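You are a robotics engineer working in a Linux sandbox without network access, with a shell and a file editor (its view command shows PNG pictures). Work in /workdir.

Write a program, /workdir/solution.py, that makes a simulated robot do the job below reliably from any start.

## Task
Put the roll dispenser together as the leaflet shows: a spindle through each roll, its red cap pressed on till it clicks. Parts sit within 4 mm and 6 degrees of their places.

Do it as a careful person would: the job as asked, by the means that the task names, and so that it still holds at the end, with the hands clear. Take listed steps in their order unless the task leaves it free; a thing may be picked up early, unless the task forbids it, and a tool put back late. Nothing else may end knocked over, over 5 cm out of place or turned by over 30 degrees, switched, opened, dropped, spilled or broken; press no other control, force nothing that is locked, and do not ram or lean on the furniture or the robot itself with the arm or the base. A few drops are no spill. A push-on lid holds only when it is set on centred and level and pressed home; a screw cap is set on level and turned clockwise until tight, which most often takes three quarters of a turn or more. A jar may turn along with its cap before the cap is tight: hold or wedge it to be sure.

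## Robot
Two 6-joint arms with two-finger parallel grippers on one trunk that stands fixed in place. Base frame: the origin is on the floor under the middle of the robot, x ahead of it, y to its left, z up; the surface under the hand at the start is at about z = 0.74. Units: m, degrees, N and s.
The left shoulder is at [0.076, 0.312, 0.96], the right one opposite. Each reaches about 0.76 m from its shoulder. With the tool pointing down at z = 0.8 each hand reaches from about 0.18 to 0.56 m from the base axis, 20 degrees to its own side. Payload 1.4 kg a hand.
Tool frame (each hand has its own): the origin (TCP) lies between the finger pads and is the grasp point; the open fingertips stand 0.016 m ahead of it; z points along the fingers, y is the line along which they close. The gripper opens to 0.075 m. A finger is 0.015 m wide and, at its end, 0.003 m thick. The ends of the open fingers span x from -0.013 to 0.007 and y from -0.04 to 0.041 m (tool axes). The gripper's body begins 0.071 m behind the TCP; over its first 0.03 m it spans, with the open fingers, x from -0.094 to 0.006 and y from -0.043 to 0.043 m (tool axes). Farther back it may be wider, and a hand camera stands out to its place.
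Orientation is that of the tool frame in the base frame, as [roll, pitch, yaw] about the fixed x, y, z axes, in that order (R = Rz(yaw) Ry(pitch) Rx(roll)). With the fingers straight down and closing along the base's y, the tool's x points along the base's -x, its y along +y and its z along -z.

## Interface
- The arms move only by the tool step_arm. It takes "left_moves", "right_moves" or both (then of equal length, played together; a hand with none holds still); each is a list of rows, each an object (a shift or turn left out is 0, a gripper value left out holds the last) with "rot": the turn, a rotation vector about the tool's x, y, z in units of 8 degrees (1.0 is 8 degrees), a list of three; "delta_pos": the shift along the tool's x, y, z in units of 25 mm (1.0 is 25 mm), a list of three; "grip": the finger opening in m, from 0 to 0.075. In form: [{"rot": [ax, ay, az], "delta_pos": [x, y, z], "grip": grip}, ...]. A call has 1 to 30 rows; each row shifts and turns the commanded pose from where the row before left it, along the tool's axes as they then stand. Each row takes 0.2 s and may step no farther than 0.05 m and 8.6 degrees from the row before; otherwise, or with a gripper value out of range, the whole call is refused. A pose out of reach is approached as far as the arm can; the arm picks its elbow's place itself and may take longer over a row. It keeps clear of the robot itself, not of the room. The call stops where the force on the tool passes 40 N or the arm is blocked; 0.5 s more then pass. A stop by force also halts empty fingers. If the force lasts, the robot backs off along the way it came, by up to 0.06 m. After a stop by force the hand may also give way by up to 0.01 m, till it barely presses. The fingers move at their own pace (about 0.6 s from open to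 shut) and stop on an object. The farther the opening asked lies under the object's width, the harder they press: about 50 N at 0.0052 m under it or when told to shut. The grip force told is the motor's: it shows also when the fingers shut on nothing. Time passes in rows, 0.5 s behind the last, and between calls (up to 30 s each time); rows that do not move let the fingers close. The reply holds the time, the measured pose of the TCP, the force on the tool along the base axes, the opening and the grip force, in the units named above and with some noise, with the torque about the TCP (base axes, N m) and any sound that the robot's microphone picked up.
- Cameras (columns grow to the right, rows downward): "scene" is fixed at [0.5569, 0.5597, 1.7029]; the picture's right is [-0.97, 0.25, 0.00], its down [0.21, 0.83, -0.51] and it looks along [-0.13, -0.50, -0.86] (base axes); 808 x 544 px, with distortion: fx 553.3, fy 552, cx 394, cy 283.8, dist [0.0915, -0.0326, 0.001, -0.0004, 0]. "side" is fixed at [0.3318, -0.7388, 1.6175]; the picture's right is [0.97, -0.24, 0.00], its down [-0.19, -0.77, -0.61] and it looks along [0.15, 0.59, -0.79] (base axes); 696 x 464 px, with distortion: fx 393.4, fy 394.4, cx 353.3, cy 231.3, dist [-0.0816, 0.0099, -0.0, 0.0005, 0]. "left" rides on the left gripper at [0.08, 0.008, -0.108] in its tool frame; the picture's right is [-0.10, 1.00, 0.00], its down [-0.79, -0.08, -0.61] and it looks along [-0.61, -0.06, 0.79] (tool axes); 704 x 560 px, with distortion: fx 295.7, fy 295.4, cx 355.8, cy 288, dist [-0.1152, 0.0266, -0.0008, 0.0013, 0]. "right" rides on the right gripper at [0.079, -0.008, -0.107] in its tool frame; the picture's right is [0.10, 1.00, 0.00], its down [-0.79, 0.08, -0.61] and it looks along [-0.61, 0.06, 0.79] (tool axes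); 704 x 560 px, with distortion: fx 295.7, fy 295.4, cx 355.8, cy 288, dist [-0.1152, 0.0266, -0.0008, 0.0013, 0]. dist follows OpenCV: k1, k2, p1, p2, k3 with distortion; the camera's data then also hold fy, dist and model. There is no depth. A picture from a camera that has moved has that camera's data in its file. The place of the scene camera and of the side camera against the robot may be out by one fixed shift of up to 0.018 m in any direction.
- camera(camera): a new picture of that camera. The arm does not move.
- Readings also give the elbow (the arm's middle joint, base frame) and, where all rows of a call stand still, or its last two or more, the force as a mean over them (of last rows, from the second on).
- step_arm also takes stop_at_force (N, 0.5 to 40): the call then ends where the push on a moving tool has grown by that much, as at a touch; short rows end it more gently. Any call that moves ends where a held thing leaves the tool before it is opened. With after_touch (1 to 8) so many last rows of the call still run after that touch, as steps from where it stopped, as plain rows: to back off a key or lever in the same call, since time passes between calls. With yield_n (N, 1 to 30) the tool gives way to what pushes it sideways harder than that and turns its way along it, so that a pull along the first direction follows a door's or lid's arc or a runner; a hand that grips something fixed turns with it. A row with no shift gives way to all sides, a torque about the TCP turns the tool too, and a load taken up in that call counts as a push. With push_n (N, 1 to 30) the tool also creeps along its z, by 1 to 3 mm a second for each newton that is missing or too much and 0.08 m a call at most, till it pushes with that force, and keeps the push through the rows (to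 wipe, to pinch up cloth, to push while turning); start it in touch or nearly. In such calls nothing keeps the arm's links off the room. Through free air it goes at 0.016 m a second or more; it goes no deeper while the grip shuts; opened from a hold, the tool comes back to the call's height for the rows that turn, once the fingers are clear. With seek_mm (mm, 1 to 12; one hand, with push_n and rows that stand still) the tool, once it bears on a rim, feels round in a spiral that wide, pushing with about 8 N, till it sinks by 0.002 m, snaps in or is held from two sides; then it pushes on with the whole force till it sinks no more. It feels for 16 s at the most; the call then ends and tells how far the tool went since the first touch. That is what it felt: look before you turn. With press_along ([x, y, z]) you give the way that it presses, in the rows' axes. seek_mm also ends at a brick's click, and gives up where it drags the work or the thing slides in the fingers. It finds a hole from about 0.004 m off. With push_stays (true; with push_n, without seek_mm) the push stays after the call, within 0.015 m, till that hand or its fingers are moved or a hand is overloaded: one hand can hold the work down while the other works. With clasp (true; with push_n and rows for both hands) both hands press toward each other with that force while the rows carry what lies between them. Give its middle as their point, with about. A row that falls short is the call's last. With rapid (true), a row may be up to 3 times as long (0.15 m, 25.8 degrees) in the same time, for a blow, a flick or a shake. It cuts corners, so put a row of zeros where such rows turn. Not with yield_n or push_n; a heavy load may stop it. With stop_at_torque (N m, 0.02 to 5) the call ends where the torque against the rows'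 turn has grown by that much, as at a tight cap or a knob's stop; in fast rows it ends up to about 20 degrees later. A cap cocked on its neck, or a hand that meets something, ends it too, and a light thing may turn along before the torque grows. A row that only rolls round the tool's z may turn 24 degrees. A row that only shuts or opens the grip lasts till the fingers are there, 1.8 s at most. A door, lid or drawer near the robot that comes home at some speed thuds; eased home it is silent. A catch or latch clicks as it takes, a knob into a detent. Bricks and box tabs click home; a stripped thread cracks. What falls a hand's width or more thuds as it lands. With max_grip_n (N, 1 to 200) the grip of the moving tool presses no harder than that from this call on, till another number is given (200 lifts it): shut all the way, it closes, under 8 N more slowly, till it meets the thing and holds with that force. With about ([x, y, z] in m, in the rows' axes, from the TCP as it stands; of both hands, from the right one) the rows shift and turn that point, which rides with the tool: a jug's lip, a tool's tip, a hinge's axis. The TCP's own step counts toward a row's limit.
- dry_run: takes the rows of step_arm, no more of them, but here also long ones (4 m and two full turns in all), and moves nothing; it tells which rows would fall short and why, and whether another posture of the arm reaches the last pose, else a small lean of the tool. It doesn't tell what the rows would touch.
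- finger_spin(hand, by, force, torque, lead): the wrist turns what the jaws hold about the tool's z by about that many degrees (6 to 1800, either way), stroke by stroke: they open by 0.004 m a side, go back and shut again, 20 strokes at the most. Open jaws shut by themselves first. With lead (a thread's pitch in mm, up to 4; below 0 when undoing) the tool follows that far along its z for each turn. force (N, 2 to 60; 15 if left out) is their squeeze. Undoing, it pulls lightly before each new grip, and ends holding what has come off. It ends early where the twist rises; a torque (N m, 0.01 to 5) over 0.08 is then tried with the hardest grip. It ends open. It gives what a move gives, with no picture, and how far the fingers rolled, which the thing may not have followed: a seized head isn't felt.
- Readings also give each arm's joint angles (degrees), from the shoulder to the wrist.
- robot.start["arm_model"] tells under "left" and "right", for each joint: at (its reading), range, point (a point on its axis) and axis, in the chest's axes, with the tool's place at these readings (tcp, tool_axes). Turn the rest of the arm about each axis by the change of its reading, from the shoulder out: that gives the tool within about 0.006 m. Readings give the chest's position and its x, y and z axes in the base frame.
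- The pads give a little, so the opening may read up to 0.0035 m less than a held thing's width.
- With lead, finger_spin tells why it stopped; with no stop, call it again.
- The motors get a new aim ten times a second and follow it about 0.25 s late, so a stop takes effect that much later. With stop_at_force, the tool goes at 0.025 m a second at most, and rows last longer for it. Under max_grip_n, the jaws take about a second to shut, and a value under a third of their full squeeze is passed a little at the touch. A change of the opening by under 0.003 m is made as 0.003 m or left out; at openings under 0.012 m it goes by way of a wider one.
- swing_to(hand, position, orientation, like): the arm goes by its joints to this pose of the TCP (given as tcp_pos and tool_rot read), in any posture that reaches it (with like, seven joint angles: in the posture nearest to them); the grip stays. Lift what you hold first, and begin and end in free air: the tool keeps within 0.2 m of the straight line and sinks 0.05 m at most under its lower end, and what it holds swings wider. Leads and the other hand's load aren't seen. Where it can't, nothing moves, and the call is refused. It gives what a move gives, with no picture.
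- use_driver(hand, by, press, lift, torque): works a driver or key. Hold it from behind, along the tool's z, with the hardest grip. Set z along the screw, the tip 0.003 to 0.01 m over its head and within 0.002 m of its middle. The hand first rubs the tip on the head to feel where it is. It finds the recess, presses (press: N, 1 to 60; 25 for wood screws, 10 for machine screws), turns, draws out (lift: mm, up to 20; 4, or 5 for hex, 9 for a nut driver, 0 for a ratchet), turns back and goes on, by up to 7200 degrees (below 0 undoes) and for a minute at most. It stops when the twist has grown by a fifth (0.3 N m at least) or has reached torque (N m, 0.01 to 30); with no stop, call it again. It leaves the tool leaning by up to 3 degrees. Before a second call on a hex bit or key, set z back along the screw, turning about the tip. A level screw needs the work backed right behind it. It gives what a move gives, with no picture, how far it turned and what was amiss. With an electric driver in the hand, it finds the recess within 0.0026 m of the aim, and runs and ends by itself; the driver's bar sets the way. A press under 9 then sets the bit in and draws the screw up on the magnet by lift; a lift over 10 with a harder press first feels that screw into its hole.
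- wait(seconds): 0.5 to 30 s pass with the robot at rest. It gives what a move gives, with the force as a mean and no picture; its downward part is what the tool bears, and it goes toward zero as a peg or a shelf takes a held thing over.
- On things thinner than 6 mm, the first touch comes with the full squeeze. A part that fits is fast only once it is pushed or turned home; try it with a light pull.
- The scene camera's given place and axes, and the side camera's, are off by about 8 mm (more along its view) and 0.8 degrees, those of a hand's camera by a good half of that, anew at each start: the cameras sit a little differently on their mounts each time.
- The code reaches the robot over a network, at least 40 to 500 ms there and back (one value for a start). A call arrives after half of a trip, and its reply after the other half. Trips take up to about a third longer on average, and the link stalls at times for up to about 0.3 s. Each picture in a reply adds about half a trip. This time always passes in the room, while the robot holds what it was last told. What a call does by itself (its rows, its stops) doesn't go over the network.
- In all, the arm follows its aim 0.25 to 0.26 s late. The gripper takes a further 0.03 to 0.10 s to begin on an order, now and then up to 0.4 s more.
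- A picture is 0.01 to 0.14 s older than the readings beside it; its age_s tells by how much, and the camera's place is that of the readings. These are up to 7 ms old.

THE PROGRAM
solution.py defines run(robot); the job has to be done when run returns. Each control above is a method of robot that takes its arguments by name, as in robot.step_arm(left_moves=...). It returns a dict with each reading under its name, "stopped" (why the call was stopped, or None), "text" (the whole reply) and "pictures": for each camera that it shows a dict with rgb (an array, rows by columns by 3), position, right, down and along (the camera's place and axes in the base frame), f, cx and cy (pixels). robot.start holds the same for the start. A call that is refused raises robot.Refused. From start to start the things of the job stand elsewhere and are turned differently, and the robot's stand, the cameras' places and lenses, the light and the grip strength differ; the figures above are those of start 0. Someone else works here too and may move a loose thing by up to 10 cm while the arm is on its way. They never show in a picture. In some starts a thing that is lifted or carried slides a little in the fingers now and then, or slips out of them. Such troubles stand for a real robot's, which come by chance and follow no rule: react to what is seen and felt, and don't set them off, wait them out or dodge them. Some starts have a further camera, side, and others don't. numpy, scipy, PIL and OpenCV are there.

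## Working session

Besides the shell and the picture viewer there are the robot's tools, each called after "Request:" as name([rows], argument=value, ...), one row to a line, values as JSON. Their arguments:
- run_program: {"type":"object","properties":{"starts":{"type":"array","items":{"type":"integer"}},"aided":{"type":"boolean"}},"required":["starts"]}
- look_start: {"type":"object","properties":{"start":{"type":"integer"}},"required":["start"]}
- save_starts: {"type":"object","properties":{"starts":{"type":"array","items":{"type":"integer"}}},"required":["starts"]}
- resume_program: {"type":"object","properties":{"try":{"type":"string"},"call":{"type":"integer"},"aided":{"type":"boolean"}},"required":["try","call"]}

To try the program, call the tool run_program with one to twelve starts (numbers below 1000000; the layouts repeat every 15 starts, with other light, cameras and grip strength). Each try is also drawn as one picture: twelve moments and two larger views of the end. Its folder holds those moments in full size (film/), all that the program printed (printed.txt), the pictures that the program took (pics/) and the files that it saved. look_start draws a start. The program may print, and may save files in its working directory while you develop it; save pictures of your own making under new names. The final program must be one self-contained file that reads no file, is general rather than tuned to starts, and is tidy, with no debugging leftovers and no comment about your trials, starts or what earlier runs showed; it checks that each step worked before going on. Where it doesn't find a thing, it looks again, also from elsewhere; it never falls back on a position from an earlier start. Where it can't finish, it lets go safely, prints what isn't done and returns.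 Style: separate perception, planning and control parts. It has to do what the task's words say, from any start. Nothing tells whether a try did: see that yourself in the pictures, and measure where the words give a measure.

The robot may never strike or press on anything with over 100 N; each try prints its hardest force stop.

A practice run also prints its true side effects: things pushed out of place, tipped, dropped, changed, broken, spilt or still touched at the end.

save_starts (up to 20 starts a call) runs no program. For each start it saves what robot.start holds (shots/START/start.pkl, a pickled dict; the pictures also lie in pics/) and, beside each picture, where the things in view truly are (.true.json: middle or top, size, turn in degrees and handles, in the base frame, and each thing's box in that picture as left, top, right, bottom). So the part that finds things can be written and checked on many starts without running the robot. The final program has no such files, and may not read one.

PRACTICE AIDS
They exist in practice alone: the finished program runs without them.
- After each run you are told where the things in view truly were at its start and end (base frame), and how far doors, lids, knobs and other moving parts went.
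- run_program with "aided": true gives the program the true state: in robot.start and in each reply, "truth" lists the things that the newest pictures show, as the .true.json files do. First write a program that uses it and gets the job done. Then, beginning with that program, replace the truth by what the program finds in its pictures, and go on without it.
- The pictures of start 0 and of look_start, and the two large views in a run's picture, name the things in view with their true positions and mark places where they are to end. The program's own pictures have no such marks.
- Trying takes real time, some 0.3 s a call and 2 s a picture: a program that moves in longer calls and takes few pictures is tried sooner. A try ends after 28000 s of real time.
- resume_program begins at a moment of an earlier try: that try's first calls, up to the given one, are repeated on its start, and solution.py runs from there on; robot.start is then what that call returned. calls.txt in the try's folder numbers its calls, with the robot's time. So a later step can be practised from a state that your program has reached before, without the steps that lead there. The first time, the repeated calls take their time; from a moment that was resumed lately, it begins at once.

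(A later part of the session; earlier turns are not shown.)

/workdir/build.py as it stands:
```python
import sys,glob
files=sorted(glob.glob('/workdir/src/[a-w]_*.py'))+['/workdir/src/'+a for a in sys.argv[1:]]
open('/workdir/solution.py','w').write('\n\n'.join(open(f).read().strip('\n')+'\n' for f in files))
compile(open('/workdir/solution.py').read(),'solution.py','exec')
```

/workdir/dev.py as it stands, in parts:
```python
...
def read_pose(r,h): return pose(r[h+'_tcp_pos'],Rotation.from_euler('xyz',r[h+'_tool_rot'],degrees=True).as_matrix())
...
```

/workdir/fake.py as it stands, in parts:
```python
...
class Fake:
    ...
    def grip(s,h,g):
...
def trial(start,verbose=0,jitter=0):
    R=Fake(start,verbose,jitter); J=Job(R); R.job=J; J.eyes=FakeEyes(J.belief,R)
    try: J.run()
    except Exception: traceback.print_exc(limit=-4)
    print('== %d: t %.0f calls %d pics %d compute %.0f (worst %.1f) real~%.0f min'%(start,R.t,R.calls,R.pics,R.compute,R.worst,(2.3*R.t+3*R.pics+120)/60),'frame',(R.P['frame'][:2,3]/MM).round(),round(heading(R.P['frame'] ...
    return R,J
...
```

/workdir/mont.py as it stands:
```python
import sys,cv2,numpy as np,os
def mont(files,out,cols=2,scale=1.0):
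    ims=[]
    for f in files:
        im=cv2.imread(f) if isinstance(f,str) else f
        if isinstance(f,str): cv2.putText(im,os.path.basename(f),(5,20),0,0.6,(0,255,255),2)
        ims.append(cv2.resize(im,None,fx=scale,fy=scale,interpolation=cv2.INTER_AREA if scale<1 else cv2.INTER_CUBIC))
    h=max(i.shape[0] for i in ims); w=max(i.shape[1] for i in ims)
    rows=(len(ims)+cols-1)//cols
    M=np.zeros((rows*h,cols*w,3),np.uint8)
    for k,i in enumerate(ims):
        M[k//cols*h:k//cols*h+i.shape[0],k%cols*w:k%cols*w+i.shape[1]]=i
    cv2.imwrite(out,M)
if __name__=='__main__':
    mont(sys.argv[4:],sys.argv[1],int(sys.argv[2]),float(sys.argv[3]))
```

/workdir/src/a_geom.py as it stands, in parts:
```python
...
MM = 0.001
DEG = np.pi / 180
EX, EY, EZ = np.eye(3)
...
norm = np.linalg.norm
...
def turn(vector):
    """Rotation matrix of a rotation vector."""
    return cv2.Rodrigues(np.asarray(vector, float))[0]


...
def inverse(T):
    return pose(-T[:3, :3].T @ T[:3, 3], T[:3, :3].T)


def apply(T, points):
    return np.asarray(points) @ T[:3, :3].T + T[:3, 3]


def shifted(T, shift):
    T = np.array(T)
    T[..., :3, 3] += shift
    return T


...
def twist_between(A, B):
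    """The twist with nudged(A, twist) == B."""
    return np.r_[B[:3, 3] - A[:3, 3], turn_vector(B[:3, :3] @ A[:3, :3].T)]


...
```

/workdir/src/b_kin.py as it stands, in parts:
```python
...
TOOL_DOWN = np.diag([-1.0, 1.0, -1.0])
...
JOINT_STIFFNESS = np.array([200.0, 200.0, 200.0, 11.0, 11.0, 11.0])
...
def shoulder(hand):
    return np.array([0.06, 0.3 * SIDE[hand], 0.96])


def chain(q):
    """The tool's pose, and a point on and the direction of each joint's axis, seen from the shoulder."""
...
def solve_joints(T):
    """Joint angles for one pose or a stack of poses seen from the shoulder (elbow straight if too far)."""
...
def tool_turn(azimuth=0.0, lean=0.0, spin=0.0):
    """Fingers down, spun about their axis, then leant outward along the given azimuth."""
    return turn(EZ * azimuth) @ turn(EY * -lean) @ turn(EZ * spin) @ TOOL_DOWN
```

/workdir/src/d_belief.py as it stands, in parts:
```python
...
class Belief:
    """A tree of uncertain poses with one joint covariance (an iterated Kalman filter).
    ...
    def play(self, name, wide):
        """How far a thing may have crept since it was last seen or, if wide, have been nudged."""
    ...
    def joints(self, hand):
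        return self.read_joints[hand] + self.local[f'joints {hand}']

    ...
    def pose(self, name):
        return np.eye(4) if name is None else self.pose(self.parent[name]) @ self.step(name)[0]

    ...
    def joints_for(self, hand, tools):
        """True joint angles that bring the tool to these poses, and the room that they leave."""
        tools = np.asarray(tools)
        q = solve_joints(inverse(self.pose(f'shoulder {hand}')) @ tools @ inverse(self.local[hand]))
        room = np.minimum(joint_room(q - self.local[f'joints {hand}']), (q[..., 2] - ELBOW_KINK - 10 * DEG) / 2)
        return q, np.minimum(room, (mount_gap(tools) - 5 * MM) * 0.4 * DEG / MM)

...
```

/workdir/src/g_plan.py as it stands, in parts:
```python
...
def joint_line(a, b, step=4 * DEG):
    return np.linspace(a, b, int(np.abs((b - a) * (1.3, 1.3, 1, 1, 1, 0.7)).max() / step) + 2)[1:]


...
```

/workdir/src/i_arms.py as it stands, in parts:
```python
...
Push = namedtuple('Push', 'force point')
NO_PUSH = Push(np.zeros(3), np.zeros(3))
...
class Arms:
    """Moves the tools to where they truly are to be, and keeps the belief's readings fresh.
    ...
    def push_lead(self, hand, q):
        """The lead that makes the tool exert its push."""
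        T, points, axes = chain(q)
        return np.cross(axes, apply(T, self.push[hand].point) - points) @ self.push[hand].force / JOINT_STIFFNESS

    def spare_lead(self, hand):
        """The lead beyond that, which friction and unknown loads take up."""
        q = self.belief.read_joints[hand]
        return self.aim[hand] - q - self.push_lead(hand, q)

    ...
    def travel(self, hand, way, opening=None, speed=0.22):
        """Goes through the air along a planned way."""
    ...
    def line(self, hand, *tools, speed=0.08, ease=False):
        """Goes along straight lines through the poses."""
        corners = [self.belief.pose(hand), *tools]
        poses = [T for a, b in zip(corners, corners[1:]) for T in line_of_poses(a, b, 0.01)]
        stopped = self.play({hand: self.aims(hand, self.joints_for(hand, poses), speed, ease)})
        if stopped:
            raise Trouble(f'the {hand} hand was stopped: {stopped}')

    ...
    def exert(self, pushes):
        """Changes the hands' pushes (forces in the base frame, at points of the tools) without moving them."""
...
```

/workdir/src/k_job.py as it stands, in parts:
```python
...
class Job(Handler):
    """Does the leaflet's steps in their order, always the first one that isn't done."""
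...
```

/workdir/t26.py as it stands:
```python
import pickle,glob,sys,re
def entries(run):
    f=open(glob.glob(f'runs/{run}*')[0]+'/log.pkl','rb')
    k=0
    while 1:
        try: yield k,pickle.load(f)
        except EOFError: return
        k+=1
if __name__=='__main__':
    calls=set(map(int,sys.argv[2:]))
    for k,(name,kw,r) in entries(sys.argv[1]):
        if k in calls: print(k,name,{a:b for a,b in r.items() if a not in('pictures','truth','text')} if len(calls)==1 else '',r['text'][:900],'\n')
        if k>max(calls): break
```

```bash
cd /workdir && cat > src/y_exp.py <<'E'
np.set_printoptions(precision=1, suppress=True, linewidth=200)
def run(robot):
    B = Belief(); A = Arms(robot, B); h = 'right'
    def show(tag):
        r = A.reply
        tw = twist_between(chain(B.read_joints[h])[0], chain(A.aim[h])[0])
        print(tag, 't%.1f' % r['time'], (B.pose(h)[:3, 3] / MM).round(), 'F', r[h + '_wrist_force'], 'lead', (A.aim[h] - B.read_joints[h]) / DEG, 'gap %.0f' % (norm(tw[:3]) / MM), (r['stopped'] or ''))
    def touch(R, xy):
        A.exert({h: NO_PUSH})
        A.line(h, shifted(B.pose(h), EZ * 0.04), ease=True)
        T = pose((*xy, 0.80), R)
        A.travel(h, [A.joints_for(h, T)])
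        for z in np.arange(0.775, 0.72, -0.008):
            A.line(h, pose((*xy, z), R), speed=0.04)
            if B.pose(h)[2, 3] - z > 0.005: break
        show('touch')
    def press(f, step=2, **options):
        spare, q = A.spare_lead(h), B.read_joints[h]
        A.push[h] = Push(-EZ * f, EZ * 0.014)
        aims = list(joint_line(A.aim[h], q + spare + A.push_lead(h, q), step * DEG))
        stopped = A.play({h: aims}, **options)
        show('f%d n%d %s' % (f, len(aims), stopped or ''))
        return stopped
    A.grip(h, 0.0)
    inward = tool_turn(35 * DEG, -28 * DEG, 0)
    side = turn(EZ * 35 * DEG) @ turn(EX * 48 * DEG) @ TOOL_DOWN
    for name, R, forces, step, options in (('A', inward, (5, 10, 15, 20, 25, 30, 35), 2, {}), ('B', inward, (5, 10, 15, 18, 21, 23, 25, 27, 29, 31, 33), 8, {}),
                                           ('C', side, (5, 10, 15, 20, 24, 28, 32, 36), 2, {}), ('D', inward, (5, 10, 15, 20, 32), 25, {'rapid': True})):
        print(name)
        try:
            touch(R, (0.27, -0.15))
            for f in forces:
                if press(f, step if f > 15 else 2, **options): break
        except Trouble as e: print(e)
    A.exert({h: NO_PUSH}); A.line(h, shifted(B.pose(h), EZ * 0.04), ease=True)
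E
python3 build.py y_exp.py; mv src/y_exp.py old/y_exp.py
```

```text
(no output)
```

Request:
run_program(starts=[32], aided=true)

```text
start 32: the program ran to its end; ended at 75 s after 60 calls; force stops 4, the hardest at 50 N; side effects: none; picture: runs/013_start32/film.png
truly, at the start (base frame, m): dispenser frame middle [0.553, -0.029, 0.769], turned -92.0 degrees; baking paper refill middle [0.525, 0.208, 0.762], turned -81.0 degrees; cling film refill middle [0.623, 0.236, 0.762], turned -83.0 degrees; food bag refill middle [0.371, 0.251, 0.762], turned -165.0 degrees; spindle middle [0.435, -0.303, 0.761], turned -9.0 degrees; spindle middle [0.494, -0.312, 0.761], turned -9.0 degrees; spindle middle [0.554, -0.322, 0.761], turned -9.0 degrees; guide bar middle [0.625, -0.56, 0.751], turned -145.0 degrees; end cap middle [0.426, 0.34, 0.754], turned -4.0 degrees; end cap middle [0.352, 0.467, 0.754], turned 13.0 degrees; end cap middle [0.479, 0.381, 0.754], turned -37.0 degrees; spindle rest middle [0.496, -0.301, 0.752], turned -99.0 degrees
truly, at the end (base frame, m): dispenser frame middle [0.553, -0.029, 0.769], turned -92.0 degrees; baking paper refill middle [0.525, 0.208, 0.762], turned -81.0 degrees; cling film refill middle [0.623, 0.236, 0.762], turned -83.0 degrees; food bag refill middle [0.371, 0.251, 0.762], turned -165.0 degrees; spindle middle [0.435, -0.303, 0.761], turned -9.0 degrees; spindle middle [0.494, -0.312, 0.761], turned -9.0 degrees; spindle middle [0.554, -0.322, 0.761], turned -9.0 degrees; guide bar middle [0.625, -0.56, 0.751], turned -145.0 degrees; end cap middle [0.426, 0.34, 0.754], turned -4.0 degrees; end cap middle [0.352, 0.467, 0.754], turned 13.0 degrees; end cap middle [0.479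, 0.381, 0.754], turned -37.0 degrees; spindle rest middle [0.496, -0.301, 0.752], turned -99.0 degrees
 [-0.   0.5  1.  -2.1 -0.8  0.3] gap 9 
f5 n3  t28.9 [ 271. -149.  755.] F [2.1, 2.7, 15.9] lead [-0.2  0.6  1.1 -5.8 -0.7  0.4] gap 21 
f10 n3  t30.2 [ 271. -149.  754.] F [5.5, 4.1, 22.9] lead [-0.2  1.1  0.7 -9.4 -0.7  0.3] gap 37 
f15 n3  t31.6 [ 270. -149.  753.] F [5.6, 4.0, 28.1] lead [ -0.3   1.    1.1 -13.9  -0.7   0.5] gap 54 
f18 n1  t32.5 [ 271. -148.  753.] F [4.8, 3.0, 32.4] lead [ -0.3   1.1   1.4 -16.4  -0.7   0.5] gap 62 
f21 n1  t33.4 [ 271. -149.  752.] F [4.4, 4.8, 34.2] lead [ -0.3   1.2   1.4 -18.8  -0.6   0.6] gap 72 
f23 n1  t34.3 [ 272. -149.  751.] F [3.7, 3.5, 36.6] lead [ -0.3   1.    1.8 -20.6  -0.6   0.5] gap 78 
f25 n1  t35.2 [ 270. -149.  750.] F [5.3, 3.4, 38.7] lead [ -0.2   1.5   0.9 -21.5  -0.6   0.6] gap 85 
f27 n1 stopped in row 1 (right hand): the force on the tool passed its limit at 41 N (the readings are from after the stop); the commanded pose is now the measured one t38.0 [ 265. -153.  757.] F [0.3, -0.4, 5.8] lead [0. 0. 0. 0. 0. 0.] gap 0 
C
touch t48.4 [ 269. -149.  751.] F [5.5, -5.8, 14.8] lead [ 0.3  0.6  0.6 -2.7 -2.1  0.3] gap 12 
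f5 n2  t49.5 [ 270. -150.  750.] F [7.9, -7.8, 18.7] lead [ 0.4  0.6  0.9 -5.9 -4.5  1.2] gap 25 
f10 n2  t50.6 [ 270. -151.  749.] F [5.8, -9.7, 26.7] lead [ 0.4  0.8  0.7 -8.7 -7.   2.1] gap 39 
f15 n2  t51.7 [ 270. -151.  748.] F [5.4, -7.9, 30.5] lead [  0.4   1.1   0.8 -11.8  -9.5   2.9] gap 54 
f20 n2  t52.8 [ 270. -151.  747.] F [6.6, -8.2, 36.0] lead [  0.4   1.5   0.5 -14.6 -11.9   3.8] gap 69 
f24 n2 stopped in row 2 (right hand): the force on the tool passed its limit at 41 N (the readings are from after the stop); the commanded pose is now the measured one t55.9 [ 266. -149.  753.] F [1.1, -0.8, 4.8] lead [0. 0. 0. 0. 0. 0.] gap 0 
D
touch t65.1 [ 269. -150.  756.] F [2.6, 2.3, 8.2] lead [ 0.   0.6  0.2 -1.9  0.1  0.3] gap 8 
f5 n3  t66.4 [ 270. -149.  755.] F [5.6, 4.5, 15.1] lead [ 0.1  0.6  0.6 -5.9  0.1  0.3] gap 23 
f10 n3  t67.7 [ 271. -149.  754.] F [3.9, 3.1, 23.3] lead [  0.1   0.6   0.9 -10.1   0.1   0.3] gap 39 
f15 n3  t69.1 [ 270. -149.  753.] F [4.9, 3.6, 27.6] lead [  0.    1.1   0.6 -13.9   0.1   0.4] gap 56 
f20 n1  t70.0 [ 269. -150.  752.] F [5.2, 4.4, 35.1] lead [ -0.1   1.1   0.6 -18.1   0.2   0.5] gap 73 
f32 n1 stopped in row 1 (right hand): the force on the tool passed its limit at 50 N (the readings are from after the stop); the commanded pose is now the measured one t72.7 [ 265. -153.  757.] F [1.6, 0.9, 6.4] lead [0. 0. 0. 0. 0. 0.] gap 0
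```

```bash
cd /workdir && cat fake.py
```

```text
"""Offline kinematic stand-in for the robot: exercises planner + job logic."""
import sys,os
os.environ['OMP_NUM_THREADS']=os.environ['OPENBLAS_NUM_THREADS']='1'
_argv=sys.argv; __name__='x'
exec(open('/workdir/top.py').read())
import traceback
LEAFLET={0:(.722,-.065,-85),1:(.689,.23,-94),2:(.698,.038,-89),3:(.741,.095,-90),4:(.627,-.284,-88),5:(.732,-.383,-75),6:(.726,.118,-85),7:(.725,-.064,-79),8:(.743,.14,-78),9:(.713,.05,-92),10:(.672,.276,-89),11:(.738,-.239,-83),12:(.769,-.051,-95),13:(.724,.122,-94),14:(.714,-.322,-89)}
def tops():
    if not os.path.exists('/workdir/tops.pkl'):
        out={}
        for s in range(15):
            st=start_of(s); B,E=fresh(st); E.see('scene',st['pictures']['scene']); out[s]=B.table_top
        pickle.dump(out,open('/workdir/tops.pkl','wb'))
    return pickle.load(open('/workdir/tops.pkl','rb'))
def near(sh,p):
    p=p[((p>sh.low-.007)&(p<sh.high+.007)).all(1)]
    return sh.distance(p).min() if len(p) else 1
class Fake:
    class Refused(Exception): pass
    def __init__(s,start,verbose=0,jitter=0):
        st=start_of(start); s.layout=start%15; s.verbose=verbose; s.rng=np.random.default_rng(start+100*jitter)
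        s.P=true_poses(truth(start)); x,y,a=LEAFLET[s.layout]; s.P['leaflet']=flat_pose(x,y,TABLE,a*DEG)
        if jitter:
            D=flat_pose(*s.rng.normal(size=2)*0.008,0,s.rng.normal()*1*DEG); s.P={n:D@T for n,T in s.P.items()}
        for n in s.P:
            if n not in SPINDLES: s.P[n]=flat_pose(*s.P[n][:2,3],0,heading(s.P[n]))@stance(n)
        if s.P['rest'][:3,0]@s.P['spindle 1'][:3,0]<0: s.P['rest']=s.P['rest']@HALF_TURN
        for n,T in zip(SPINDLES,REST_SLOTS): s.P[n]=s.P['rest']@T
        s.P0=dict(s.P)
        s.tool={h:read_pose(st,h) for h in HANDS}; s.aim=dict(s.tool); s.w=dict.fromkeys(HANDS,OPEN); s.held={h:None for h in HANDS}
        s.t=0; s.pics=0; s.calls=0; s.cpu=time.process_time(); s.compute=0; s.worst=0; s.heard=None; s.clicked=set(); s.on_rest=set(SPINDLES); s.frames=[]
        s.mount={h:inverse(s.tool[h])@pose(st['pictures'][h]['position'],Rotation.from_matrix(np.c_[st['pictures'][h]['right'],st['pictures'][h]['down'],st['pictures'][h]['along']]).as_matrix()) for h in HANDS}
        s.start=s.reply(); s.start['pictures']=dict.fromkeys(('scene','left','right')); s.touch={}; s.pushed={}
    def reply(s):
        r={'time':s.t,'stopped':None,'heard':s.heard}; s.heard=None
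        for h in HANDS:
            r[h+'_tcp_pos']=s.tool[h][:3,3]; r[h+'_tool_rot']=Rotation.from_matrix(s.tool[h][:3,:3]).as_euler('xyz',degrees=True); r[h+'_width']=s.w[h]
        s.cpu=time.process_time(); return r
    def enter(s):
        d=time.process_time()-s.cpu; s.compute+=d; s.worst=max(s.worst,d); s.t+=d+0.3; s.calls+=1
        if s.verbose>1 and d>1.5: print('      [compute %.1f]'%d,[f.name for f in traceback.extract_stack()[3:-2]][-5:])
    def wait(s,seconds): s.enter(); s.t+=seconds; return s.reply()
    def camera(s,camera): s.enter(); s.pics+=1; s.t+=0.7; r=s.reply(); r['pictures']={camera:None}; return r
    def step_arm(s,left_moves=None,right_moves=None,max_grip_n=None):
        s.enter(); M={h:m for h,m in (('left',left_moves),('right',right_moves)) if m}
        n=len(next(iter(M.values()))); assert 1<=n<=30 and all(len(m)==n for m in M.values()); s.t+=0.2*n+0.5
        for k in range(n):
            for h,m in M.items():
                r=m[k]; dp=np.array(r['delta_pos'])*.025; dr=np.array(r['rot'])*8*DEG
                if norm(dp)>0.05 or norm(dr)>8.6*DEG: raise s.Refused('row too long %s %s'%(dp,dr/DEG))
                s.aim[h]=s.aim[h]@pose(dp,turn(dr))
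                q=solve_joints(shifted(s.aim[h],-shoulder(h))); q0=q
                for _ in range(4): q=q0-s.job.arms.push_lead(h,q)
                before=s.tool[h]; s.tool[h]=shifted(chain(q)[0],shoulder(h))
                if 'grip' in r: s.grip(h,r['grip'])
                if s.held[h]:
                    name,local=s.held[h]; T=s.tool[h]@local; s.P[name]=T
                    if name in SPINDLES and norm(before[:3,3]-s.tool[h][:3,3])>2*MM: s.on_rest.discard(name)
                if s.w[h]<2*MM:
                    for name in ('bar',*ROLLS):
                        tip=apply(s.tool[h],EZ*.014); d=SH[name].distance(apply(inverse(s.P[name]),tip[None]))[0]
                        if d<0.012 and abs((s.tool[h]-before)[2,3])<1*MM: s.P[name]=shifted(s.P[name],(s.tool[h]-before)[:3,3]*(1,1,0))
                if k==n-1 or s.job.arms.push[h] is s.pushed.get(h): s.check(h)
        s.pushed=dict(s.job.arms.push)
        if s.held['left'] and s.held['left'][0] in CAPS and norm(s.job.arms.push['left'].force)>10 and s.held['left'][0] not in s.clicked:
            s.clicked.add(s.held['left'][0]); s.heard='snap'
        return s.reply()
    def check(s,h):
        pts,way,_=hand_skin(); W=apply(s.tool[h],pts+s.w[h]*way); load=s.held[h] and s.held[h][0]
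        where=[f.name for f in traceback.extract_stack() if f.name.startswith(('fit_','seat_','place_','shift','hook','begin','inspect','recover'))]
        def note(a,b,d):
            if d<0: key=(where[-1] if where else '',a,b); s.touch[key]=min(s.touch.get(key,0),round(float(d)/MM,1))
        note(h,'table',W[:,2].min()-TABLE)
        for n,T in s.P.items():
            if n!=load and norm(T[:3,3]-s.tool[h][:3,3])<0.45: note(h,n,near(SH[n],apply(inverse(T),W)))
        o=OTHER[h]; note(h,o,near(gripper_shape(round(s.w[o]/MM)),apply(inverse(s.tool[o]),W))-0.005)
        if load:
            L=apply(s.P[load],thing_skin(SH[load]))
            for n,T in s.P.items():
                if n!=load and not(load in SPINDLES+CAPS and where[-1] in('fit_spindle','fit_cap') and (n in ROLLS and load in SPINDLES or load in CAPS and n in SPINDLES or load in SPINDLES and n in CAPS)) and norm(T[:3,3]-s.P[load][:3,3])<0.45: note(load,n,near(SH[n],apply(inverse(T),L))+(-5.9*MM if load=='frame' else 3.5*MM))
    def grip(s,h,g):
        if g>=s.w[h]:
            if s.held[h]:
                name=s.held[h][0]; T=s.P[name]; s.held[h]=None; F=inverse(s.P['frame'])@T
                if name!='frame' and max(abs(F[:2,3]))<0.15 and (max(abs(F[:2,3]))<0.105 or name in CAPS):
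                    if name in ROLLS or name=='bar': F[2,3]=AXIS_HEIGHT if name in ROLLS else BAR_SEAT[2,3]
                    if name in CAPS: F[0,3]=CAP_HOME
                    s.P[name]=s.P['frame']@levelled(F)
                else: s.P[name]=flat_pose(*T[:2,3],0,heading(T))@stance(name)
                s.frames.append(topview(s.P,'%d %s %s'%(s.layout,h,name),300))
                if s.verbose: print('   %5.0f %s let go %s at'%(s.t,h,name),(s.P[name][:3,3]/MM).round(),round(heading(s.P[name])/DEG),'lean %.0f'%(np.arccos(min(1,-s.tool[h][2,2]))/DEG))
            s.w[h]=g; return
        s.w[h]=g
        if g==0:
            s.t+=1
            for name,T in s.P.items():
                if name in HOLDS and SH[name].distance(apply(inverse(T),apply(s.tool[h],[(0,0,.006),(0,0,.012),(-.006,0,.006)]))).min()<0.001 and (name!='frame' or not any(norm(s.P[r][:3,3]-T[:3,3])<.1 for r in ROLLS)):
                    s.w[h]=HOLDS[name].width; s.held[h]=(name,inverse(s.tool[h])@T)
                    if s.verbose: print('   %5.0f %s took %s'%(s.t,h,name),'lean %.0f'%(np.arccos(min(1,-s.tool[h][2,2]))/DEG))
                    break
class FakeEyes:
    def __init__(s,B,R): s.B,s.R=B,R
    def see(s,name,picture,tool=None,wanted=()):
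        B,R=s.B,s.R; seen=set(); R.t+=1.2
        if name in HANDS: B.put('camera '+name,name,R.mount[name],spread(1,.1))
        else: B.table_top=TOPS[R.layout]
        for n in THINGS:
            T=R.P[n]
            if name in HANDS:
                p=apply(inverse(R.tool[name]@R.mount[name])@T,SH[n].patches[0][0])
                if ((p[:,2]>0.03)&(abs(p[:,0])<1.3*p[:,2])&(abs(p[:,1])<p[:,2])).mean()<0.3: continue
            par=B.parent.get(n,'rest' if n in R.on_rest and B.knows('rest') else None)
            if not B.knows(par): continue
            B.put(n,par,inverse(B.pose(par))@T,spread(.5,.1)); seen.add(n)
            if n in CAPS: B.mouth_votes[n]+=0.35
        return seen
TOPS=tops()
def trial(start,verbose=0,jitter=0):
    R=Fake(start,verbose,jitter); J=Job(R); R.job=J; J.eyes=FakeEyes(J.belief,R)
    try: J.run()
    except Exception: traceback.print_exc(limit=-4)
    print('== %d: t %.0f calls %d pics %d compute %.0f (worst %.1f) real~%.0f min'%(start,R.t,R.calls,R.pics,R.compute,R.worst,(2.3*R.t+3*R.pics+120)/60),'frame',(R.P['frame'][:2,3]/MM).round(),round(heading(R.P['frame'])/DEG),'takes',len(R.frames),R.touch or '',flush=True)
    return R,J
if len(_argv)>1 and _argv[0].endswith('fake.py'):
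    v=int(_argv[1]); ims=[]
    for a in _argv[2:]:
        R,J=trial(int(a.split('.')[0]),v,int((a+'.0').split('.')[1])); ims+=R.frames if len(_argv)==3 else R.frames[-1:]
    if ims: mont(ims,'/workdir/v/a.png',4,1.0)
```

```bash
cd /workdir && cat > t31.py <<'E'
import sys
args=sys.argv[1:]; sys.argv=['x']
exec(open('fake.py').read())
def gap(q,f,point=np.zeros(3)):
    T,points,axes=chain(q); lead=np.cross(axes,apply(T,point)-points)@f/JOINT_STIFFNESS
    return norm(chain(q+lead)[0][:3,3]-T[:3,3])
def most(q,d,point=np.zeros(3)):
    return max(f for f in np.arange(1,60.) if gap(q,d*f,point)<0.1)
push_on=Job.push_on
def spy(self,name,place):
    B=self.belief; ax=B.pose('frame')[:3,0]; L,R=B.joints('left'),B.joints('right')
    def d(h): T=inverse(B.pose('frame'))@B.pose(h); return 'pitch %3.0f side %3.0f'%(np.arcsin(T[0,2])/DEG,np.arcsin(T[1,2])/DEG)
    print('   L %2.0f (%s q1 %3.0f)  R %2.0f down.5 %2.0f (%s q1 %3.0f)'%(most(L,ax,B.local[name][:3,3]),d('left'),L[0]/DEG,most(R,-ax),most(R,-ax-0.5*EZ),d('right'),R[0]/DEG))
    return push_on(self,name,place)
Job.push_on=spy
for a in args: trial(int(a))
E
(python3 t31.py 0 2 4 6 8 10 12 > f0.txt 2>&1 &  python3 t31.py 1 3 5 7 9 11 13 14 > f1.txt 2>&1; wait); cat f0.txt f1.txt | grep -v "put tog" | sed 's/: t .*frame \[/ [/' | cut -c1-120
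```

```text
   L 35 (pitch  22 side  -0 q1   1)  R 26 down.5 34 (pitch  -6 side   0 q1  21)
   L 48 (pitch  33 side   0 q1   4)  R 28 down.5 36 (pitch  -6 side  -6 q1  25)
   L 26 (pitch  -2 side   0 q1 -12)  R 27 down.5 36 (pitch  -6 side   0 q1  23)
== 0 [395.  40.] -84 takes 15 
   L 47 (pitch  33 side   0 q1   5)  R 27 down.5 36 (pitch  -6 side  -0 q1  25)
   L 31 (pitch  10 side  -0 q1  -4)  R 27 down.5 35 (pitch  -6 side   0 q1  22)
   L 49 (pitch  33 side   0 q1   4)  R 29 down.5 35 (pitch  -6 side -12 q1  26)
== 2 [365.  40.] -84 takes 14 {('fit_bar', 'bar', 'frame'): -0.9}
   L 31 (pitch  33 side   5 q1 -21)  R 29 down.5 35 (pitch  -6 side  -0 q1  -7)
   L 26 (pitch  40 side   0 q1 -28)  R 31 down.5 38 (pitch  -6 side   0 q1  -7)
   L 26 (pitch  40 side  -0 q1 -31)  R 33 down.5 41 (pitch  -6 side  -0 q1  -7)
== 4 [ 455. -160.] -96 takes 16 
   L 31 (pitch  10 side  -0 q1  30)  R 26 down.5 38 (pitch -25 side  11 q1  38)
   L 32 (pitch  10 side   0 q1  33)  R 25 down.5 35 (pitch -40 side  -0 q1  42)
   L 31 (pitch  10 side   0 q1  36)  R 26 down.5 38 (pitch -40 side   0 q1  45)
== 6 [365. 240.] -72 takes 15 {('fit_bar', 'bar', 'frame'): -0.9}
   L 21 (pitch  10 side  -0 q1  34)  R 17 down.5 30 (pitch -40 side   0 q1  60)
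   L 20 (pitch  -2 side   0 q1  26)  R 17 down.5 31 (pitch -40 side  -0 q1  54)
   L 20 (pitch  -2 side   6 q1  23)  R 18 down.5 32 (pitch -40 side   0 q1  48)
== 8 [425. 340.] -108 takes 18 
   L 23 (pitch  10 side   0 q1  32)  R 19 down.5 33 (pitch -40 side   0 q1  50)
   L 22 (pitch  10 side  -0 q1  37)  R 18 down.5 32 (pitch -40 side   0 q1  55)
   L 21 (pitch  10 side   0 q1  43)  R 18 down.5 30 (pitch -40 side  -0 q1  61)
== 10 [365. 340.] -96 takes 18 
   L 44 (pitch  33 side   0 q1  10)  R 27 down.5 33 (pitch  -6 side  -0 q1  25)
   L 36 (pitch  22 side  -0 q1   2)  R 29 down.5 36 (pitch  -6 side   0 q1  26)
   L 30 (pitch  10 side -24 q1  -4)  R 30 down.5 39 (pitch  -6 side  -0 q1  27)
== 12 [380.  60.] -72 takes 14 
   L 21 (pitch  10 side   0 q1  29)  R 17 down.5 29 (pitch -40 side  -0 q1  57)
   L 22 (pitch  10 side   6 q1  26)  R 17 down.5 30 (pitch -40 side  -0 q1  50)
   L 23 (pitch  10 side  18 q1  24)  R 18 down.5 32 (pitch -40 side  -0 q1  44)
== 1 [440. 300.] -108 takes 17 
   L 44 (pitch  33 side  -0 q1  18)  R 27 down.5 39 (pitch -40 side  -0 q1  30)
   L 35 (pitch  10 side   0 q1   9)  R 27 down.5 40 (pitch -40 side   0 q1  34)
   L 46 (pitch  33 side  -0 q1  24)  R 26 down.5 40 (pitch -40 side   0 q1  38)
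== 3 [350. 120.] -84 takes 15 {('fit_bar', 'bar', 'frame'): -0.9}
   L 20 (pitch  40 side  -0 q1 -37)  R 28 down.5 32 (pitch  -6 side  -0 q1  -6)
   L 19 (pitch  40 side  -0 q1 -44)  R 29 down.5 32 (pitch  -6 side  -0 q1 -10)
   L 17 (pitch  40 side  -0 q1 -53)  R 28 down.5 31 (pitch  -6 side  -0 q1 -14)
== 5 [ 350. -180.] -78 takes 16 
   L 44 (pitch  33 side  -0 q1  17)  R 25 down.5 28 (pitch  -6 side  12 q1  28)
   L 36 (pitch  22 side  -0 q1   9)  R 27 down.5 33 (pitch  -6 side  -0 q1  28)
   L 30 (pitch  10 side -24 q1   3)  R 29 down.5 36 (pitch  -6 side  -0 q1  29)
== 7 [410. 100.] -66 takes 15 
   L 40 (pitch  33 side  -0 q1  14)  R 20 down.5 30 (pitch -40 side   0 q1  42)
   L 38 (pitch  33 side  -0 q1   8)  R 23 down.5 36 (pitch -40 side  -0 q1  28)
   L 34 (pitch  22 side  -0 q1   7)  R 22 down.5 34 (pitch -40 side  -0 q1  34)
== 9 [380. 100.] -102 takes 15 
   L 34 (pitch  33 side  -0 q1 -32)  R 35 down.5 45 (pitch  -6 side   0 q1 -21)
   L 37 (pitch  33 side  -0 q1 -33)  R 37 down.5 46 (pitch  -6 side  -6 q1 -21)
   L 31 (pitch  33 side  10 q1 -31)  R 33 down.5 42 (pitch  -6 side   0 q1 -22)
== 11 [ 365. -220.] -114 takes 17 {('shift', 'right', 'table'): -0.2}
   L 30 (pitch  10 side   0 q1   5)  R 24 down.5 31 (pitch  -6 side   6 q1  27)
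   L 38 (pitch  22 side  -0 q1  10)  R 26 down.5 33 (pitch  -6 side   0 q1  28)
   L 28 (pitch  -2 side   0 q1  -5)  R 27 down.5 35 (pitch  -6 side  -0 q1  30)
== 13 [425. 100.] -78 takes 14 {('fit_bar', 'bar', 'frame'): -0.1}
   L 34 (pitch  33 side  -0 q1 -19)  R 30 down.5 38 (pitch  -6 side   0 q1  -4)
   L 27 (pitch  22 side   6 q1 -21)  R 28 down.5 34 (pitch  -6 side  -0 q1  -4)
   L 27 (pitch  40 side   0 q1 -28)  R 32 down.5 41 (pitch  -6 side  -0 q1  -3)
== 14 [ 470. -140.] -96 takes 18 {('fit_bar', 'bar', 'frame'): -0.7}
```

```bash
cd /workdir && cat > t32.py <<'E'
from dev import *
from t26 import entries
rows=[]
def parts(r,h):
    T=read_pose(r,h); q=solve_joints(shifted(T,-shoulder(h))); _,P,_=chain(q); P=P+shoulder(h)
    segs={'upper':np.linspace(P[1],P[2],12),'fore':np.linspace(P[2],P[3],12),'wrist':np.linspace(P[3],P[4],5),'hand':np.linspace(P[4],apply(T,(-.044,0,-.05)),6),'cam':apply(T,[(0.08,0,-.11)]),'tip':apply(T,[(0,0,0)])}
    return segs
for d in sorted(glob.glob('runs/01[12]_start*')):
    for k,(name,kw,r) in entries(d[5:]):
        if name=='step_arm':
            L,R=parts(r,'left'),parts(r,'right')
            ds=sorted((round(norm(a[:,None]-b,axis=2).min()/MM),x,y) for x,a in L.items() for y,b in R.items())
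            rows.append((ds[:3],d[5:],k,'CLIP' if 'meet the other' in r['text'] else ''))
rows.sort()
seen=set()
for r in rows[:400]:
    key=(r[1],r[2]//25,r[3])
    if key not in seen: print(*r); seen.add(key)
    if len(seen)>22: break
E
python3 t32.py
```

```text
[(73, 'tip', 'cam'), (139, 'hand', 'cam'), (145, 'tip', 'hand')] 012_start35 201 
[(77, 'tip', 'cam'), (142, 'hand', 'cam'), (162, 'hand', 'upper')] 012_start35 199 
[(90, 'tip', 'cam'), (131, 'hand', 'cam'), (197, 'tip', 'tip')] 011_start20 225 
[(90, 'tip', 'cam'), (132, 'hand', 'cam'), (197, 'tip', 'tip')] 011_start20 224 
[(96, 'tip', 'cam'), (143, 'hand', 'cam'), (214, 'tip', 'hand')] 012_start35 128 
[(96, 'tip', 'cam'), (156, 'hand', 'cam'), (202, 'cam', 'cam')] 012_start35 159 
[(98, 'tip', 'cam'), (148, 'hand', 'cam'), (199, 'tip', 'tip')] 012_start32 116 
[(99, 'tip', 'cam'), (124, 'hand', 'cam'), (186, 'tip', 'tip')] 011_start20 159 
[(99, 'tip', 'cam'), (138, 'hand', 'cam'), (183, 'tip', 'tip')] 012_start33 231 
[(100, 'tip', 'cam'), (160, 'hand', 'cam'), (176, 'cam', 'cam')] 012_start32 151 
[(105, 'tip', 'cam'), (139, 'hand', 'cam'), (206, 'tip', 'tip')] 011_start15 142 
[(106, 'tip', 'cam'), (128, 'hand', 'cam'), (188, 'tip', 'tip')] 012_start30 123 
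[(106, 'tip', 'cam'), (166, 'hand', 'cam'), (178, 'cam', 'cam')] 011_start19 127 
[(111, 'tip', 'cam'), (140, 'hand', 'cam'), (201, 'cam', 'cam')] 011_start19 151 
[(114, 'tip', 'cam'), (125, 'hand', 'cam'), (199, 'tip', 'tip')] 011_start20 117 
[(118, 'tip', 'hand'), (123, 'tip', 'wrist'), (140, 'tip', 'fore')] 012_start33 183 
[(122, 'tip', 'cam'), (157, 'tip', 'hand'), (163, 'tip', 'wrist')] 012_start30 375 
[(126, 'tip', 'hand'), (139, 'tip', 'tip'), (182, 'hand', 'hand')] 011_start23 202 
[(128, 'tip', 'cam'), (192, 'hand', 'cam'), (202, 'cam', 'cam')] 012_start30 374 
[(128, 'tip', 'hand'), (147, 'tip', 'tip'), (174, 'hand', 'hand')] 011_start23 227 
[(133, 'tip', 'cam'), (179, 'hand', 'cam'), (242, 'tip', 'tip')] 012_start35 124 
[(136, 'tip', 'cam'), (167, 'tip', 'fore'), (167, 'tip', 'wrist')] 012_start32 149 
[(136, 'tip', 'cam'), (187, 'tip', 'tip'), (202, 'hand', 'cam')] 012_start32 209 
```

```bash
cd /workdir && cat >> t32.py <<'E'
print()
for r in rows:
    if r[3]: print(*r)
E
sed -i 's/ds\[:3\]/ds[:5]/' t32.py; python3 t32.py | tail -9; cat > t33.py <<'E'
from dev import *
from t26 import entries
for k,(name,kw,r) in entries('012_start30'):
    if k==169: cv2.imwrite('v/a.png',r['pictures']['left']['rgb'][:,:,::-1]); break
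E
python3 t33.py; ls runs/012_start30/film
```

```text
[(159, 'tip', 'cam'), (173, 'hand', 'fore'), (174, 'wrist', 'fore'), (177, 'hand', 'upper'), (177, 'wrist', 'upper')] 012_start30 193 CLIP
[(161, 'tip', 'cam'), (173, 'hand', 'fore'), (174, 'wrist', 'fore'), (177, 'hand', 'upper'), (177, 'wrist', 'upper')] 012_start30 174 CLIP
[(161, 'tip', 'cam'), (173, 'hand', 'fore'), (174, 'wrist', 'fore'), (177, 'hand', 'upper'), (177, 'wrist', 'upper')] 012_start30 186 CLIP
[(161, 'tip', 'cam'), (174, 'hand', 'fore'), (174, 'wrist', 'fore'), (177, 'hand', 'upper'), (177, 'wrist', 'upper')] 012_start30 199 CLIP
[(161, 'tip', 'cam'), (174, 'hand', 'fore'), (174, 'wrist', 'fore'), (177, 'hand', 'upper'), (177, 'wrist', 'upper')] 012_start30 200 CLIP
[(162, 'tip', 'cam'), (173, 'hand', 'fore'), (173, 'wrist', 'fore'), (177, 'hand', 'upper'), (177, 'wrist', 'upper')] 012_start30 166 CLIP
[(162, 'tip', 'cam'), (173, 'hand', 'fore'), (173, 'wrist', 'fore'), (177, 'hand', 'upper'), (177, 'wrist', 'upper')] 012_start30 167 CLIP
[(162, 'tip', 'cam'), (173, 'hand', 'fore'), (173, 'wrist', 'fore'), (177, 'hand', 'upper'), (177, 'wrist', 'upper')] 012_start30 180 CLIP
00_0s.png
01_40s.png
02_93s.png
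03_138s.png
04_193s.png
05_270s.png
06_337s.png
07_469s.png
08_633s.png
09_793s.png
10_926s.png
11_976s.png
```

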